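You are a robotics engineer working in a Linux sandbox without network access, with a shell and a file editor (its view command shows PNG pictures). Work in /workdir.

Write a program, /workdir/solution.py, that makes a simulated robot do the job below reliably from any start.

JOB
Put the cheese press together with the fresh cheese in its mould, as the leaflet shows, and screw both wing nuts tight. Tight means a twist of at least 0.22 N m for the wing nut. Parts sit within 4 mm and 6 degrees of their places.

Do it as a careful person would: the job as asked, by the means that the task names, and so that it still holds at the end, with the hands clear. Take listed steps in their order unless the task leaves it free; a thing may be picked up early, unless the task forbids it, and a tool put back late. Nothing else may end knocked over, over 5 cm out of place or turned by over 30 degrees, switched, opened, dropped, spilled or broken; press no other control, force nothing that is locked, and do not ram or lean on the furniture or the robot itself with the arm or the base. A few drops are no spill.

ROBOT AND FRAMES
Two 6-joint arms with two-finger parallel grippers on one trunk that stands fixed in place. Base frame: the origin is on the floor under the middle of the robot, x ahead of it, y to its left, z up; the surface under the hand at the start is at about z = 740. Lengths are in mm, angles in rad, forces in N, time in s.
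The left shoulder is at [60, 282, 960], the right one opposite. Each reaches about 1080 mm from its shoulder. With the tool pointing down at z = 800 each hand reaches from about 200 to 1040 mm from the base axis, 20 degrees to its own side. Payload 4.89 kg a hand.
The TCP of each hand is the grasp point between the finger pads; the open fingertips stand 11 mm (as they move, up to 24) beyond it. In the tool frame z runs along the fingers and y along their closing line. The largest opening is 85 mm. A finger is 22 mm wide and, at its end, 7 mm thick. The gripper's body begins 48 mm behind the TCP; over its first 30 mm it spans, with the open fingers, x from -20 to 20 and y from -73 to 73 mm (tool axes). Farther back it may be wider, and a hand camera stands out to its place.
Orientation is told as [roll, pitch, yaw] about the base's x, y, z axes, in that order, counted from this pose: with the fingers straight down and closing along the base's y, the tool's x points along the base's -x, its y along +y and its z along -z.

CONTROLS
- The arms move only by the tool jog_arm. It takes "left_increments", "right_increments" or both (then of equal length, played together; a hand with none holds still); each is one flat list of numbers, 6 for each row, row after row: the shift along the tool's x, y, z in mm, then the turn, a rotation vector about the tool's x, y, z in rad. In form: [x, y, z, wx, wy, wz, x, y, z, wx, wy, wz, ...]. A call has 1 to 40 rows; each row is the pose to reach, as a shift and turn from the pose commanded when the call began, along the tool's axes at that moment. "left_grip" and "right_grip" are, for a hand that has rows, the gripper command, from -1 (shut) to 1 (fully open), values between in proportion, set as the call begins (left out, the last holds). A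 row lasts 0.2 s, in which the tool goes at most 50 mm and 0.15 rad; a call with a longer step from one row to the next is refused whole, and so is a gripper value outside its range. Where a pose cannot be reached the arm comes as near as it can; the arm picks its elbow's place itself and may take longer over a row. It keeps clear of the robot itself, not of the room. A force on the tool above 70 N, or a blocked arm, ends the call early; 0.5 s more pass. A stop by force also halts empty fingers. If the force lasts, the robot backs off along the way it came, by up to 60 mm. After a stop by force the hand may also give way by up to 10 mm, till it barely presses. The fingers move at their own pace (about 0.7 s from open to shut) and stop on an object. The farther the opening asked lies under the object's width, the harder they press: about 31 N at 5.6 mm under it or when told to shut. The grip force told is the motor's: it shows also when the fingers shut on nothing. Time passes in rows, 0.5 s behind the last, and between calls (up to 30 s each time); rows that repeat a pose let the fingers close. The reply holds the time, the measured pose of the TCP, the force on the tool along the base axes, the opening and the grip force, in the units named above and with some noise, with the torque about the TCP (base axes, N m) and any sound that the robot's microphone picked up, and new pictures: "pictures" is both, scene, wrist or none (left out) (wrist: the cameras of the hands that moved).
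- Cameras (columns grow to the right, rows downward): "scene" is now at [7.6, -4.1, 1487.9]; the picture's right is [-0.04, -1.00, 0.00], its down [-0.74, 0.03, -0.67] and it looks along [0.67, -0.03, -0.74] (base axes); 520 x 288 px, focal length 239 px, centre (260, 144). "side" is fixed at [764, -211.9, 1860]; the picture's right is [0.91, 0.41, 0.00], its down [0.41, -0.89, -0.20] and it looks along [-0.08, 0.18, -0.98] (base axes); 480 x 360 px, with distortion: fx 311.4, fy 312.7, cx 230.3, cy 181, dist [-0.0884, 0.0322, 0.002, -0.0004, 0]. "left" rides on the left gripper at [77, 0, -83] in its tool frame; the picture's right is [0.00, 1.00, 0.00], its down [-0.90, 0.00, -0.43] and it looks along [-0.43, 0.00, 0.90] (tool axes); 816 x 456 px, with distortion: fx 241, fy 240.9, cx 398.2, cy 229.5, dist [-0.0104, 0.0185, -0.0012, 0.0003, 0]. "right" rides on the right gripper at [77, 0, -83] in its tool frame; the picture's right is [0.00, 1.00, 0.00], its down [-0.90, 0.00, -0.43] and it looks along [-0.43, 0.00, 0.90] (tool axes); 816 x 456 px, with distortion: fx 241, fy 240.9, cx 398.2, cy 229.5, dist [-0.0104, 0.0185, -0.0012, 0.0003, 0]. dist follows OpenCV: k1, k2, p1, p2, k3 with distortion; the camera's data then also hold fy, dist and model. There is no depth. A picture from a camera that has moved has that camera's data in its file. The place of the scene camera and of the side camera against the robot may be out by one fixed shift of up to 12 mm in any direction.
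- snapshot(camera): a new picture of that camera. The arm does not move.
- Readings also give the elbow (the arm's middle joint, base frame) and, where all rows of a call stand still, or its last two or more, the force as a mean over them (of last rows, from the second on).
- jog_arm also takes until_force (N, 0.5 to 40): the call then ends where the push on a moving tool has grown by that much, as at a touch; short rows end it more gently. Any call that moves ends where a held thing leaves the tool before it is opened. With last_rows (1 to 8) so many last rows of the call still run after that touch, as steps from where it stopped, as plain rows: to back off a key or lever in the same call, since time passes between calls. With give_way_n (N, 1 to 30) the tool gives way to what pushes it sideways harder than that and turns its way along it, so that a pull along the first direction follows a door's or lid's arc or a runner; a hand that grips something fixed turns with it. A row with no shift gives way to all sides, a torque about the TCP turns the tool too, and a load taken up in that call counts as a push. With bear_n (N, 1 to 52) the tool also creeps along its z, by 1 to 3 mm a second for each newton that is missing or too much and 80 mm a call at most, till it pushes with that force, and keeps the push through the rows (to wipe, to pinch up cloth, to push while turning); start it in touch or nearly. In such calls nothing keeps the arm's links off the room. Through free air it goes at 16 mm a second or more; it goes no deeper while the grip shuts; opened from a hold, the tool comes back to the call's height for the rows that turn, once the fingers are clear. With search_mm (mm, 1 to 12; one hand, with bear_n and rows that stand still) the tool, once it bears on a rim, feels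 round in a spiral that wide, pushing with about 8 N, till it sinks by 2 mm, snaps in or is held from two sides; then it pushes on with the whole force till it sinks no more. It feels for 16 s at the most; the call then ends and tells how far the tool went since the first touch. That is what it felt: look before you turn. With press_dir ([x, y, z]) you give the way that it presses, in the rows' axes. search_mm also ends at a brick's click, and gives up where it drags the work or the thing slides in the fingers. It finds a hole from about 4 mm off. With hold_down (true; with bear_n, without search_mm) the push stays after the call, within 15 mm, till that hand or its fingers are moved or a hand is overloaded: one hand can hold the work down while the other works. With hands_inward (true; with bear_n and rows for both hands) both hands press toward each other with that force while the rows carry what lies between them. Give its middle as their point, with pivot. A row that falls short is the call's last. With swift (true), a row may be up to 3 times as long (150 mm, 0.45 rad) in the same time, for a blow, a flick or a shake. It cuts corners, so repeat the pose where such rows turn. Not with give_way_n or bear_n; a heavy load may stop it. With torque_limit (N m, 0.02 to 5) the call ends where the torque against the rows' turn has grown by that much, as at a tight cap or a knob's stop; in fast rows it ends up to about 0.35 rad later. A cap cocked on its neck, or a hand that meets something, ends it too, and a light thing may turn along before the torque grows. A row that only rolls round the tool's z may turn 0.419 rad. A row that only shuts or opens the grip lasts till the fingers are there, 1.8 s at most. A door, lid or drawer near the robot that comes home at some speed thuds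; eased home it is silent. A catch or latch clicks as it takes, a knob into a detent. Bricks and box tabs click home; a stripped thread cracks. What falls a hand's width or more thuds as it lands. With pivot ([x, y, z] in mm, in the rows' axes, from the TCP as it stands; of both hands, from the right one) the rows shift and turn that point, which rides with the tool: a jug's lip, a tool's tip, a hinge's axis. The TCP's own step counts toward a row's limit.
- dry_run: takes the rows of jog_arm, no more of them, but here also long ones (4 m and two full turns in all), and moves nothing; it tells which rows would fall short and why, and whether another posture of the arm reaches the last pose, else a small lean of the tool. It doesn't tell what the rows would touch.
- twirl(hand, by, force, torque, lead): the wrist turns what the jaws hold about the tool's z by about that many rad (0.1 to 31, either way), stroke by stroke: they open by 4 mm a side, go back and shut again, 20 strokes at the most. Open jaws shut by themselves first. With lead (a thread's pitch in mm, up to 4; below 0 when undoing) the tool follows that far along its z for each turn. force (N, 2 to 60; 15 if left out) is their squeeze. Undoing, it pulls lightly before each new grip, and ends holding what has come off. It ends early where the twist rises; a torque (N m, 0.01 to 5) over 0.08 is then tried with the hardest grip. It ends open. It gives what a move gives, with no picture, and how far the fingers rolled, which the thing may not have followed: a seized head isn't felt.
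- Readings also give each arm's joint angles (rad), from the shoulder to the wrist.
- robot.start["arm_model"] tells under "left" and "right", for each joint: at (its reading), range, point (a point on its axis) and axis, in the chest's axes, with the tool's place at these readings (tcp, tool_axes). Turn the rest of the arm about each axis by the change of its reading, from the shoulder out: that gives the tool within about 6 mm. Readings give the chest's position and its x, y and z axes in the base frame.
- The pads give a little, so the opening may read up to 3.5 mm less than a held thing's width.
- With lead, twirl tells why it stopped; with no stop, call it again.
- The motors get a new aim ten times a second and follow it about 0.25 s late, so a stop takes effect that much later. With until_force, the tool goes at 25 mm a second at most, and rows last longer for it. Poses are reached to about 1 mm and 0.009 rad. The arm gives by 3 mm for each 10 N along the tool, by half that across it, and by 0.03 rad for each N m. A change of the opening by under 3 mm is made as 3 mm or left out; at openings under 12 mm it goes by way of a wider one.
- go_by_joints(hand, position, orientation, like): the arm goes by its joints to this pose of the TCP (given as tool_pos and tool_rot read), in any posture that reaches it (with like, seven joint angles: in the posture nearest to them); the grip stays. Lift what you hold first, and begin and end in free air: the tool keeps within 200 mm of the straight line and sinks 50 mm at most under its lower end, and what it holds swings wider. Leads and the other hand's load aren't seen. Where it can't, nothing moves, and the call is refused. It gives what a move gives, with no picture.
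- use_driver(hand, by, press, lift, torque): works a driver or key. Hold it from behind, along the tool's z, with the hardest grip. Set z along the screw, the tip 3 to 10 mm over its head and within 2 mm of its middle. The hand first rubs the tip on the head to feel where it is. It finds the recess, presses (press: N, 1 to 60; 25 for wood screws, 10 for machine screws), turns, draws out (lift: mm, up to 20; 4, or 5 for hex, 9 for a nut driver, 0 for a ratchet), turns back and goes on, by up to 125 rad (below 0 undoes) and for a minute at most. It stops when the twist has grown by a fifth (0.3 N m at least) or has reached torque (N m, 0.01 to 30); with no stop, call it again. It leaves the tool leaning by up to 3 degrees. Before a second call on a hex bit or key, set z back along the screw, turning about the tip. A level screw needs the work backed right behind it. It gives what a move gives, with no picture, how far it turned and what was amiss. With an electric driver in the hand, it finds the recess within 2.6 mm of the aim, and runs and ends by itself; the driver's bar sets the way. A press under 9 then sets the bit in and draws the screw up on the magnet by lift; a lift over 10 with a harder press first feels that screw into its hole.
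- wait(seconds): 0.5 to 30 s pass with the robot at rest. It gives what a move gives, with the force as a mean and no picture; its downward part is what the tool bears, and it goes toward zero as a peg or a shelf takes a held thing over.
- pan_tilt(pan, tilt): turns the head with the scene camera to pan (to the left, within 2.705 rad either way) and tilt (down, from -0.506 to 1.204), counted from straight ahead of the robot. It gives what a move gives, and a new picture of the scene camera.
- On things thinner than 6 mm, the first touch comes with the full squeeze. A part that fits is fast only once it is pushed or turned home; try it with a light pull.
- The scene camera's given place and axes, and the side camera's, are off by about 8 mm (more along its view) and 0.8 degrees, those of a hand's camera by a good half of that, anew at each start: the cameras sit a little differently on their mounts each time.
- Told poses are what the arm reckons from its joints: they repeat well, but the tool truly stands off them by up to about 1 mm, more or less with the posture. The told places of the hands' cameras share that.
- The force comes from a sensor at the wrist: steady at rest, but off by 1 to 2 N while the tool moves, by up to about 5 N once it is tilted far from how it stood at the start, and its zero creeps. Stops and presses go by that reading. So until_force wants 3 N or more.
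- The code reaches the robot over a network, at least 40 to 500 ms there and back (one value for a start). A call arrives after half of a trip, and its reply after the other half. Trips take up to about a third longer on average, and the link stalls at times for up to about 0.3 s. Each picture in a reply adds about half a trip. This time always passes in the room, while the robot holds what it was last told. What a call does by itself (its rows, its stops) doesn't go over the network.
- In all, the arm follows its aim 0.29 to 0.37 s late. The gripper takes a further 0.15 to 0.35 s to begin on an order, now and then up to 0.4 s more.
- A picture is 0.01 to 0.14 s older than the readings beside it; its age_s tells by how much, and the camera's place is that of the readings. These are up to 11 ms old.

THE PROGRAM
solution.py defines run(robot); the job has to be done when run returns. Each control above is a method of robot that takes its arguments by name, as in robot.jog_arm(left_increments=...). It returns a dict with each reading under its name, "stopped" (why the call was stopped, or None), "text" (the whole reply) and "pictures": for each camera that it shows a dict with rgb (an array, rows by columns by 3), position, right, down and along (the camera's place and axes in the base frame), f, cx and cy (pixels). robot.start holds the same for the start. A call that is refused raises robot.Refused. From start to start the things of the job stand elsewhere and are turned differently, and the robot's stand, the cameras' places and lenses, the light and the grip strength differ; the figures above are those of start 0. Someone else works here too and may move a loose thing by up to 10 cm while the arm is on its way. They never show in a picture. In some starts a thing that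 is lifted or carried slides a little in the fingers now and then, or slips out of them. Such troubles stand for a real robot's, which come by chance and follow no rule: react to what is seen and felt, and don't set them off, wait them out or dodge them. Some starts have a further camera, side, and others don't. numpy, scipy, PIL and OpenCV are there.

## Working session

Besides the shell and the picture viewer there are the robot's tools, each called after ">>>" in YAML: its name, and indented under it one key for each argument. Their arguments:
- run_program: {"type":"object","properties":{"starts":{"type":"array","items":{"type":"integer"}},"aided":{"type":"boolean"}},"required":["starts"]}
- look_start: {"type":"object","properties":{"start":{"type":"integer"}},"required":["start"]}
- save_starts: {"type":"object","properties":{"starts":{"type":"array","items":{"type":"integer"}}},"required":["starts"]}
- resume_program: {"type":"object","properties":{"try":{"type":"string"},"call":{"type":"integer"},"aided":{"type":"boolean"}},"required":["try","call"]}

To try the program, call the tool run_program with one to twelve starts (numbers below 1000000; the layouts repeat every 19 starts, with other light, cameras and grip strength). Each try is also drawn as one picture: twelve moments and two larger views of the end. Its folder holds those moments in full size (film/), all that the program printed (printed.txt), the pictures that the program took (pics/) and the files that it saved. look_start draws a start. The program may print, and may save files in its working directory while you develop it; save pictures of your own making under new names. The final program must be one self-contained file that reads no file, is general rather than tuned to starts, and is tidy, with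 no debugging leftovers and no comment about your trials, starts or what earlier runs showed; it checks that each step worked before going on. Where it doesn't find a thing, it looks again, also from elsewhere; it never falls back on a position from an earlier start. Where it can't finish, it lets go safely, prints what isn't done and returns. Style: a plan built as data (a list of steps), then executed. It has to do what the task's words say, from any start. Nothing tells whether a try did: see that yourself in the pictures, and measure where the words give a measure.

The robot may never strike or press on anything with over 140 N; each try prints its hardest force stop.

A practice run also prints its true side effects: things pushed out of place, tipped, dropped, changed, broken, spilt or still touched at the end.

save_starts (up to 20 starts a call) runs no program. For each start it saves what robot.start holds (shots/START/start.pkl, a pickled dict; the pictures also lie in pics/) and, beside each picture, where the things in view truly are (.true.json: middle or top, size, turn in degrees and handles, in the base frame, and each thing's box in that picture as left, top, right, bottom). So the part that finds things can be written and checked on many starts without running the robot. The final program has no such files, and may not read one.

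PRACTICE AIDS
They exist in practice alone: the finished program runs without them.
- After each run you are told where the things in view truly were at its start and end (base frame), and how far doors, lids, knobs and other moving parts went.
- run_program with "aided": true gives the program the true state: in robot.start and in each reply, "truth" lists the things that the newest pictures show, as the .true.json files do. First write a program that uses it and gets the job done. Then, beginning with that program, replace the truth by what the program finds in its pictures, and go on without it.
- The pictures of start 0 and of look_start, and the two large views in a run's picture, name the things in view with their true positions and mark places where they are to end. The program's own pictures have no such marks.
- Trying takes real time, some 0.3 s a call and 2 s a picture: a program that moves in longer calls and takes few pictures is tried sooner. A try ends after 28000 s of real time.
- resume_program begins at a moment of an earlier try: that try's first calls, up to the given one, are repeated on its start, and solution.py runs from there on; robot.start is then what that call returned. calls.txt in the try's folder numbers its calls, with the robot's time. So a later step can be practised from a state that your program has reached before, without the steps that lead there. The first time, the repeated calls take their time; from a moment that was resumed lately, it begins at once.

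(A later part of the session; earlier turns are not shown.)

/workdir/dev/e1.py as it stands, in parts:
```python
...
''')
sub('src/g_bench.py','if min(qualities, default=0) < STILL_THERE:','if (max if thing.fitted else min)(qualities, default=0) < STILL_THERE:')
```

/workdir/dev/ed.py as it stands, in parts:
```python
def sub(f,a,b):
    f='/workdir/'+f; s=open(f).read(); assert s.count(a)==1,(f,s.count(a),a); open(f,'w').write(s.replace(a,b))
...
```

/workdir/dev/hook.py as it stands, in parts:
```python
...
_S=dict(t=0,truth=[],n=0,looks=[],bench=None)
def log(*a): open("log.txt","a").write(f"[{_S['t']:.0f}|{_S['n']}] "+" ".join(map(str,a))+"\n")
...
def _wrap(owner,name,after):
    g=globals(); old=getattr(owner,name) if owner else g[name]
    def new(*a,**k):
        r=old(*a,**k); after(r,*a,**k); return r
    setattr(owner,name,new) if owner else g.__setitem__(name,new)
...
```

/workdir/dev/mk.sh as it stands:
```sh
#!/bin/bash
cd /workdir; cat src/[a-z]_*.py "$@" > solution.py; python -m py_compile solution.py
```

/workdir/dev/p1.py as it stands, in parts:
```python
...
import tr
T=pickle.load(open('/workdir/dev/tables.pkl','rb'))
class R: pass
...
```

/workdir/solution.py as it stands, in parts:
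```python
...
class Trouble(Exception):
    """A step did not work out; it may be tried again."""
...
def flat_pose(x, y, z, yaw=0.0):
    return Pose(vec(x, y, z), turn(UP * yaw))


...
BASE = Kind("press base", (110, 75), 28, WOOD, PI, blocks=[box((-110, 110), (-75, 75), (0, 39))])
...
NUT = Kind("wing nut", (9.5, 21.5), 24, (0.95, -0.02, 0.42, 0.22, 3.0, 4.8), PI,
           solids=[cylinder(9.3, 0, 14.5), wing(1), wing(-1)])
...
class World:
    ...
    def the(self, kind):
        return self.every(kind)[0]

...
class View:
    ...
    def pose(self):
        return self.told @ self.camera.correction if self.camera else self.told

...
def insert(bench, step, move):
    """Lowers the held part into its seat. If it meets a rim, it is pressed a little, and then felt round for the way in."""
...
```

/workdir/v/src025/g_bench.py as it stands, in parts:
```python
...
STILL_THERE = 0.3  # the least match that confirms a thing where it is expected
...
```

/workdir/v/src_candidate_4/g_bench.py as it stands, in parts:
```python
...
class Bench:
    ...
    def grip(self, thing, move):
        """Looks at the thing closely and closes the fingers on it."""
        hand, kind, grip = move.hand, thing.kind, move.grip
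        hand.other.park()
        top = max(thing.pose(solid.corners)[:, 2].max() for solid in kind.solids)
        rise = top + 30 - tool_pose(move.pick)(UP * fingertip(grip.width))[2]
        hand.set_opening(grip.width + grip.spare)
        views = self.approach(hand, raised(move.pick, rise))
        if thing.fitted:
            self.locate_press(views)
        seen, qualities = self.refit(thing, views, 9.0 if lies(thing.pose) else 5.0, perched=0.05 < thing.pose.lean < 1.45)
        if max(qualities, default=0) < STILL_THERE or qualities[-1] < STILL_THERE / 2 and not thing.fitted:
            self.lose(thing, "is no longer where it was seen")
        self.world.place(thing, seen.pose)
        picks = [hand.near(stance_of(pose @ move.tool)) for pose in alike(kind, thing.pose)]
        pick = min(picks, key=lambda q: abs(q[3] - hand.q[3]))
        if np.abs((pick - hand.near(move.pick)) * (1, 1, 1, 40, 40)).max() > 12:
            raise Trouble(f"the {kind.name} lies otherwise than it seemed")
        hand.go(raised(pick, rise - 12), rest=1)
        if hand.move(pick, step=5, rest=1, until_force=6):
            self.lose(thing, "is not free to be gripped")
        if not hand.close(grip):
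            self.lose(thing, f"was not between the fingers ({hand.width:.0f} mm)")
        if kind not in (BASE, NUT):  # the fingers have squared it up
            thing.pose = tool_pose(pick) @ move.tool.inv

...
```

```bash
cd /workdir && python - <<'E'
import sys; sys.path.insert(0,'/workdir/dev')
from ed import *
sub('src/g_bench.py','''        if max(qualities, default=0) < STILL_THERE or qualities[-1] < STILL_THERE / 2 and not thing.fitted:
''','''        least = STILL_THERE / 2 if kind is NUT and thing.fitted else STILL_THERE
        if max(qualities, default=0) < least or qualities[-1] < STILL_THERE / 2 and not thing.fitted:
''')
E
cat > dev/x9.py <<'E'

# ======== development only: logs the stack at each twist; in one layout a run-down is cut short with a wrong angle
def _stack(tag):
    T={t['name']:np.array(t['centre']) for t in _S['truth']}; B=T.get('cheese press base')
    if B is not None: log('  REL',tag,*[(T[k]-B)[:2].astype(int) for k in ('whey tray','mould strainer','cheese mould','fresh cheese','press follower','pusher block') if k in T],'nuts',[t['centre'][2] for t in _S['truth'] if t['name']=='wing nut'])
_wrap(None,'twist_home',lambda r,b,nut,to_go:(_stack(f'before {to_go:.1f} tight {r} z {nut.pose.p[2]:.1f}')))
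_tn=turn_nut; _c=[0]
def turn_nut(hand,nut,by,pace,limit):
    if pace>0.1: _c[0]+=1
    if pace>0.1 and _c[0]==12 and abs(hand.world.the(BASE).pose.p[0]-700)<6:
        _tn(hand,nut,by*0.7,pace,limit); nut.pose=nut.pose@flat_pose(0,0,0,0.8); raise Trouble('TEST cut')
    return _tn(hand,nut,by,pace,limit)
E
dev/mk.sh dev/hook.py dev/x9.py
```

```text
(no output)
```

>>> run_program:
  starts: [329,326,322,314]
  aided: true

```text
start 329: the program ran to its end; ended at 2034 s after 784 calls; force stops 0; side effects: none; picture: runs/045_start329/film.png
truly, at the start (base frame, mm): cheese press base middle [700.0, -15.0, 858.0], turned -90.0 degrees; whey tray middle [589.0, 231.0, 750.0], turned -105.0 degrees; mould strainer middle [658.0, 384.0, 749.0], turned 166.0 degrees; cheese mould middle [892.0, 383.0, 772.0], turned 148.0 degrees; fresh cheese middle [778.0, 337.0, 761.0], turned 136.0 degrees; press follower middle [864.0, 154.0, 757.0], turned -45.0 degrees; pusher block middle [844.0, -9.0, 763.0], turned -175.0 degrees; press bar middle [514.0, -421.0, 749.0], turned 90.0 degrees; spring spacer middle [584.0, 37.0, 747.0], turned -129.0 degrees; press spring middle [503.0, -180.0, 759.0], turned 151.0 degrees; brass collar middle [636.0, -167.0, 744.0], turned -87.0 degrees; spring spacer middle [536.0, -266.0, 747.0], turned -13.0 degrees; press spring middle [578.0, -333.0, 759.0], turned -146.0 degrees; brass collar middle [587.0, -147.0, 744.0], turned -170.0 degrees; wing nut middle [652.0, -489.0, 749.0], turned 85.0 degrees; wing nut middle [591.0, -265.0, 749.0], turned 10.0 degrees
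truly, at the end (base frame, mm): cheese press base middle [698.0, -14.0, 858.0], turned -92.0 degrees; whey tray middle [697.0, -14.0, 781.0], turned -92.0 degrees; mould strainer middle [696.0, -13.0, 783.0], turned 166.0 degrees; cheese mould middle [697.0, -14.0, 811.0], turned 100.0 degrees; fresh cheese middle [697.0, -12.0, 800.0], turned 134.0 degrees; press follower middle [697.0, -13.0, 838.0], turned -50.0 degrees; pusher block middle [696.0, -13.0, 854.0], turned -179.0 degrees; press bar middle [698.0, -13.0, 885.0], turned 88.0 degrees; spring spacer middle [695.0, -98.0, 901.0], turned -139.0 degrees; press spring middle [695.0, -97.0, 927.0], turned 135.0 degrees; brass collar middle [696.0, -99.0, 950.0], turned -110.0 degrees; spring spacer middle [701.0, 72.0, 901.0], turned -30.0 degrees; press spring middle [698.0, 72.0, 927.0], turned -170.0 degrees; brass collar middle [701.0, 72.0, 950.0], turned 151.0 degrees; wing nut middle [701.0, 71.0, 966.0], turned -1.0 degrees; wing nut middle [695.0, -99.0, 966.0], turned -13.0 degrees
[1126]   trouble: no clear way there
[1306]   trouble: TEST cut
[1326]   trouble: the wing nut lies otherwise than it seemed
[2033] The press is put together and both wing nuts are tight.

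start 326: the program ran to its end; ended at 1671 s after 753 calls; force stops 0; side effects: none; picture: runs/045_start326/film.png
truly, at the start (base frame, mm): cheese press base middle [651.0, 33.0, 858.0], turned -84.0 degrees; whey tray middle [556.0, 285.0, 750.0], turned 67.0 degrees; mould strainer middle [534.0, 438.0, 749.0], turned -177.0 degrees; cheese mould middle [834.0, 292.0, 772.0], turned -24.0 degrees; fresh cheese middle [804.0, -33.0, 761.0], turned -129.0 degrees; press follower middle [720.0, 389.0, 757.0], turned -16.0 degrees; pusher block middle [591.0, -242.0, 763.0], turned 70.0 degrees; press bar middle [496.0, -245.0, 749.0], turned -91.0 degrees; spring spacer middle [494.0, -427.0, 747.0], turned 19.0 degrees; press spring middle [567.0, -384.0, 759.0], turned 10.0 degrees; brass collar middle [489.0, -37.0, 744.0], turned -152.0 degrees; spring spacer middle [642.0, -312.0, 747.0], turned 152.0 degrees; press spring middle [568.0, -439.0, 759.0], turned 41.0 degrees; brass collar middle [571.0, -338.0, 744.0], turned 78.0 degrees; wing nut middle [578.0, -169.0, 749.0], turned 173.0 degrees; wing nut middle [647.0, -168.0, 749.0], turned -134.0 degrees
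truly, at the end (base frame, mm): cheese press base middle [647.0, 34.0, 858.0], turned -87.0 degrees; whey tray middle [648.0, 34.0, 781.0], turned 2.0 degrees; mould strainer middle [647.0, 34.0, 783.0], turned 175.0 degrees; cheese mould middle [647.0, 35.0, 811.0], turned 17.0 degrees; fresh cheese middle [647.0, 35.0, 800.0], turned -122.0 degrees; press follower middle [646.0, 35.0, 838.0], turned -20.0 degrees; pusher block middle [647.0, 35.0, 854.0], turned 65.0 degrees; press bar middle [647.0, 34.0, 886.0], turned -88.0 degrees; spring spacer middle [644.0, 119.0, 901.0], turned 74.0 degrees; press spring middle [651.0, -52.0, 928.0], turned -13.0 degrees; brass collar middle [650.0, -51.0, 950.0], turned 179.0 degrees; spring spacer middle [650.0, -51.0, 902.0], turned 142.0 degrees; press spring middle [645.0, 119.0, 927.0], turned 79.0 degrees; brass collar middle [643.0, 119.0, 950.0], turned 70.0 degrees; wing nut middle [651.0, -50.0, 966.0], turned 0.0 degrees; wing nut middle [643.0, 119.0, 966.0], turned 132.0 degrees
[1671] The press is put together and both wing nuts are tight.

start 322: the program ran to its end; ended at 1778 s after 729 calls; force stops 0; side effects: none; picture: runs/045_start322/film.png
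truly, at the start (base frame, mm): cheese press base middle [597.0, 25.0, 858.0], turned -1.0 degrees; whey tray middle [498.0, 182.0, 750.0], turned 94.0 degrees; mould strainer middle [528.0, 345.0, 749.0], turned -150.0 degrees; cheese mould middle [715.0, 417.0, 772.0], turned 128.0 degrees; fresh cheese middle [818.0, 160.0, 761.0], turned -139.0 degrees; press follower middle [828.0, 258.0, 757.0], turned -66.0 degrees; pusher block middle [836.0, 54.0, 763.0], turned -140.0 degrees; press bar middle [481.0, -189.0, 749.0], turned 79.0 degrees; spring spacer middle [450.0, 25.0, 747.0], turned -108.0 degrees; press spring middle [577.0, -245.0, 759.0], turned 66.0 degrees; brass collar middle [623.0, -348.0, 744.0], turned -152.0 degrees; spring spacer middle [836.0, -45.0, 747.0], turned 150.0 degrees; press spring middle [597.0, -88.0, 759.0], turned 7.0 degrees; brass collar middle [561.0, -333.0, 744.0], turned 125.0 degrees; wing nut middle [589.0, -469.0, 749.0], turned -17.0 degrees; wing nut middle [495.0, -338.0, 749.0], turned 1.0 degrees
truly, at the end (base frame, mm): cheese press base middle [598.0, 27.0, 858.0], turned -3.0 degrees; whey tray middle [598.0, 26.0, 781.0], turned 87.0 degrees; mould strainer middle [598.0, 25.0, 783.0], turned -153.0 degrees; cheese mould middle [598.0, 25.0, 811.0], turned 110.0 degrees; fresh cheese middle [598.0, 27.0, 800.0], turned -144.0 degrees; press follower middle [598.0, 25.0, 838.0], turned -71.0 degrees; pusher block middle [598.0, 25.0, 853.0], turned 170.0 degrees; press bar middle [598.0, 27.0, 885.0], turned -4.0 degrees; spring spacer middle [513.0, 32.0, 901.0], turned -116.0 degrees; press spring middle [682.0, 23.0, 927.0], turned 44.0 degrees; brass collar middle [683.0, 22.0, 950.0], turned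 179.0 degrees; spring spacer middle [683.0, 22.0, 901.0], turned 154.0 degrees; press spring middle [513.0, 30.0, 927.0], turned -17.0 degrees; brass collar middle [513.0, 31.0, 950.0], turned 94.0 degrees; wing nut middle [683.0, 22.0, 966.0], turned -88.0 degrees; wing nut middle [513.0, 32.0, 966.0], turned -120.0 degrees
[251]   trouble: the cheese is no longer where it was seen
[1778] The press is put together and both wing nuts are tight.

start 314: the program ran to its end; ended at 1446 s after 714 calls; force stops 0; side effects: none; picture: runs/045_start314/film.png
truly, at the start (base frame, mm): cheese press base middle [594.0, -82.0, 858.0], turned 170.0 degrees; whey tray middle [542.0, 90.0, 750.0], turned 176.0 degrees; mould strainer middle [522.0, 276.0, 749.0], turned 165.0 degrees; cheese mould middle [692.0, 321.0, 772.0], turned -47.0 degrees; fresh cheese middle [699.0, 62.0, 761.0], turned 180.0 degrees; press follower middle [816.0, 310.0, 757.0], turned -63.0 degrees; pusher block middle [829.0, -30.0, 763.0], turned -42.0 degrees; press bar middle [512.0, -345.0, 749.0], turned -94.0 degrees; spring spacer middle [573.0, -208.0, 747.0], turned -128.0 degrees; press spring middle [633.0, -409.0, 759.0], turned -124.0 degrees; brass collar middle [636.0, -219.0, 744.0], turned 36.0 degrees; spring spacer middle [627.0, -365.0, 747.0], turned -178.0 degrees; press spring middle [589.0, -446.0, 759.0], turned 137.0 degrees; brass collar middle [604.0, -307.0, 744.0], turned -126.0 degrees; wing nut middle [532.0, -552.0, 749.0], turned -46.0 degrees; wing nut middle [613.0, -580.0, 749.0], turned 94.0 degrees
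truly, at the end (base frame, mm): cheese press base middle [595.0, -83.0, 858.0], turned 171.0 degrees; whey tray middle [595.0, -83.0, 781.0], turned 171.0 degrees; mould strainer middle [595.0, -82.0, 783.0], turned 163.0 degrees; cheese mould middle [594.0, -83.0, 811.0], turned -45.0 degrees; fresh cheese middle [596.0, -83.0, 800.0], turned 176.0 degrees; press follower middle [594.0, -82.0, 838.0], turned -63.0 degrees; pusher block middle [594.0, -82.0, 854.0], turned -14.0 degrees; press bar middle [596.0, -83.0, 886.0], turned 171.0 degrees; spring spacer middle [511.0, -69.0, 902.0], turned -125.0 degrees; press spring middle [511.0, -70.0, 928.0], turned -134.0 degrees; brass collar middle [511.0, -69.0, 950.0], turned 28.0 degrees; spring spacer middle [679.0, -97.0, 901.0], turned 176.0 degrees; press spring middle [679.0, -96.0, 927.0], turned 134.0 degrees; brass collar middle [679.0, -96.0, 950.0], turned -129.0 degrees; wing nut middle [511.0, -69.0, 966.0], turned -43.0 degrees; wing nut middle [679.0, -97.0, 966.0], turned 121.0 degrees
truly, parts that move: pantry door turns from 0 (shut) to 100 (open) degrees: 0 at the start, 0 to 0 on the way, 0 at the end
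[180]   trouble: the mould is no longer where it was seen
[1446] The press is put together and both wing nuts are tight.
```

```bash
cd /workdir; for d in runs/045_*; do echo $d; grep "REL" $d/log.txt | sed 's/  */ /g; s/\[ /[/g; s/ REL before//; s/tight //' | cut -c1-125; done; grep "torque grew" runs/045_start326/log.txt | sed 's/pos.*T \[/T [/; s/w 4.*//' | cut -c1-90
```

```text
runs/045_start314
[1144|599] 1.6 False z 956.4 [0 1] [-1 1] [-1 1] [0 0] [-2 1] [-2 1] nuts [968.0, 968.0]
[1211|619] 3.1 False z 956.0 [0 1] [-1 1] [-1 0] [0 0] [-1 1] [-2 1] nuts [967.0, 968.0]
[1271|638] 3.1 False z 955.8 [0 0] [-1 1] [-1 0] [1 -1] [-1 1] [-1 0] nuts [967.0, 967.0]
[1324|654] 3.1 False z 955.2 [0 0] [0 0] [-1 0] [1 -1] [-1 0] [-1 0] nuts [967.0, 967.0]
[1369|672] 3.1 True z 955.2 [0 0] [-1 1] [-1 0] [1 -1] [-1 1] [-1 0] nuts [967.0, 966.0]
[1385|684] 3.1 True z 955.3 [0 0] [-1 1] [-1 0] [1 0] [-1 1] [-1 1] nuts [966.0, 966.0]
[1415|700] 3.1 True z 955.4 [0 0] [-1 1] [-1 0] [1 0] [-1 1] [-1 1] nuts [966.0, 966.0]
[1440|713] 3.1 True z 955.0 [0 0] [-1 1] [-1 0] [1 0] [-1 1] [-1 1] nuts [966.0, 966.0]
runs/045_start322
[1372|603] 1.6 False z 954.7 [0 -1] [0 -2] [0 -1] [-1 0] [0 -1] [0 -1] nuts [968.0, 968.0]
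[1438|622] 3.1 False z 954.4 [0 -1] [0 -2] [0 -1] [-1 0] [-1 -1] [0 -2] nuts [968.0, 967.0]
[1512|642] 3.1 False z 954.8 [1 0] [0 -2] [1 -1] [-1 0] [-1 -1] [0 -1] nuts [967.0, 967.0]
[1586|662] 3.1 False z 953.9 [0 -1] [1 -2] [1 -2] [0 0] [1 -2] [1 -2] nuts [967.0, 967.0]
[1658|682] 3.1 True z 954.8 [1 -1] [1 -2] [0 -2] [0 0] [0 -2] [0 -2] nuts [966.0, 967.0]
[1707|700] 3.1 True z 953.7 [0 -1] [0 -2] [-1 -2] [0 0] [0 -2] [0 -2] nuts [966.0, 966.0]
[1737|713] 3.1 True z 954.4 [0 -1] [0 -2] [0 -2] [0 0] [0 -2] [0 -2] nuts [966.0, 966.0]
[1769|727] 3.1 True z 953.2 [0 -1] [0 -2] [0 -2] [0 0] [0 -2] [0 -2] nuts [966.0, 966.0]
runs/045_start326
[1371|655] 1.6 False z 955.7 [1 0] [0 0] [0 1] [0 1] [-1 1] [0 1] nuts [968.0, 968.0]
[1428|671] 3.1 False z 955.5 [1 0] [1 0] [0 1] [0 1] [-1 0] [0 0] nuts [968.0, 967.0]
[1499|691] 3.1 False z 954.7 [1 0] [0 0] [-1 1] [-1 1] [-2 1] [-1 1] nuts [967.0, 967.0]
[1564|708] 3.1 True z 954.4 [0 -1] [0 -1] [-1 0] [-1 0] [-1 -1] [-1 0] nuts [967.0, 967.0]
[1619|727] 3.1 True z 954.1 [1 -1] [0 0] [0 0] [-1 0] [-1 0] [-1 0] nuts [966.0, 967.0]
[1647|740] 3.1 True z 954.4 [0 0] [0 0] [-1 1] [-1 1] [-1 1] [-1 1] nuts [966.0, 966.0]
[1665|752] 3.1 True z 954.2 [1 0] [0 0] [0 1] [-1 1] [-1 0] [0 0] nuts [966.0, 966.0]
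runs/045_start329
[1638|660] 20.5 False z 955.1 [-1 -1] [-2 0] [-1 0] [-1 1] [-1 -1] [-2 -1] nuts [972.0, 968.0]
[1711|680] 3.1 False z 956.4 [-1 0] [-2 0] [-1 0] [-1 1] [-1 -1] [-2 -1] nuts [967.0, 968.0]
[1783|700] 3.1 False z 954.1 [-1 0] [-2 1] [-1 0] [-1 2] [-1 0] [-2 0] nuts [967.0, 967.0]
[1856|720] 3.1 False z 956.1 [-1 0] [-2 0] [-1 0] [-1 1] [-1 0] [-2 0] nuts [967.0, 967.0]
[1927|740] 3.1 True z 953.6 [-1 0] [-2 1] [-1 0] [-1 2] [-1 1] [-2 1] nuts [967.0, 966.0]
[1971|757] 3.1 True z 956.1 [-1 0] [-2 1] [-1 0] [-1 2] [-1 1] [-2 1] nuts [966.0, 966.0]
[1999|770] 3.1 True z 953.0 [-1 0] [-2 1] [-1 0] [-1 2] [-1 1] [-2 1] nuts [966.0, 966.0]
[2027|783] 3.1 True z 956.1 [-1 0] [-2 1] [-1 0] [-1 2] [-1 1] [-2 1] nuts [966.0, 966.0]
[1560|706]    > jog_arm {'torque_limit': 0.26} T [-0.11, 0.04, 0.06] 
[1616|725]    > jog_arm {'torque_limit': 0.21000000000000002} T [-0.04, -0.05, -0.12] 
[1644|738]    > jog_arm {'torque_limit': 0.32} T [-0.12, -0.04, -0.1] 
[1662|750]    > jog_arm {'torque_limit': 0.31} T [0.02, -0.05, -0.09] 
```

```bash
cd /workdir && dev/mk.sh && cp solution.py v/final_candidate_5.py && md5sum solution.py && grep -c -i "truth\|pickle\|development\|TEST" solution.py; awk 'length>140' solution.py | wc -l; diff v/final_candidate_4.py solution.py | grep '^>'
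```

```text
7dd57f1715c81d9c9896e620619bba44  solution.py
2
0
>     elif kind is NUT and thing.fitted:  # it may have turned on its rod
>         guesses = [replace(thing, pose=thing.pose @ flat_pose(0, 0, 0, yaw)) for yaw in np.arange(-4, 4) * PI / 8]
>         least = STILL_THERE / 2 if kind is NUT and thing.fitted else STILL_THERE
>         if max(qualities, default=0) < least or qualities[-1] < STILL_THERE / 2 and not thing.fitted:
>     turned = by / 2 + wrap(stance_of(before)[3] - stance_of(hand.measured)[3] - by / 2)
>     nut.pose = flat_pose(*nut.pose.p - UP * PITCH * turned / (2 * PI), nut.pose.yaw - turned)
> def twist_home(bench, nut, to_go):
>     """Turns a nut on slowly, by so much at most. Returns whether it has taken the full twist."""
>     tight = False
>     while not tight and to_go > 0.1:
>         by = np.clip(min(hand.q[3] - last, to_go), 0.15, 0.75)
>     """Turns each nut in turn a little past the other, till both are tight and have stayed so. A bar that came down
>     askew would push the stack aside."""
>     other, nut = sorted(bench.world.every(NUT), key=lambda nut: nut.pose.p[2])
>     lag = nut.pose.p[2] - other.pose.p[2]
>     to_go, in_a_row = HALF_TURN / 2 + (2 * PI * lag / PITCH if lag > PITCH else 0), 0
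>     for _ in range(40):
>         in_a_row = in_a_row + 1 if twist_home(bench, nut, to_go) else 0
>         nut, other, to_go = other, nut, HALF_TURN
```

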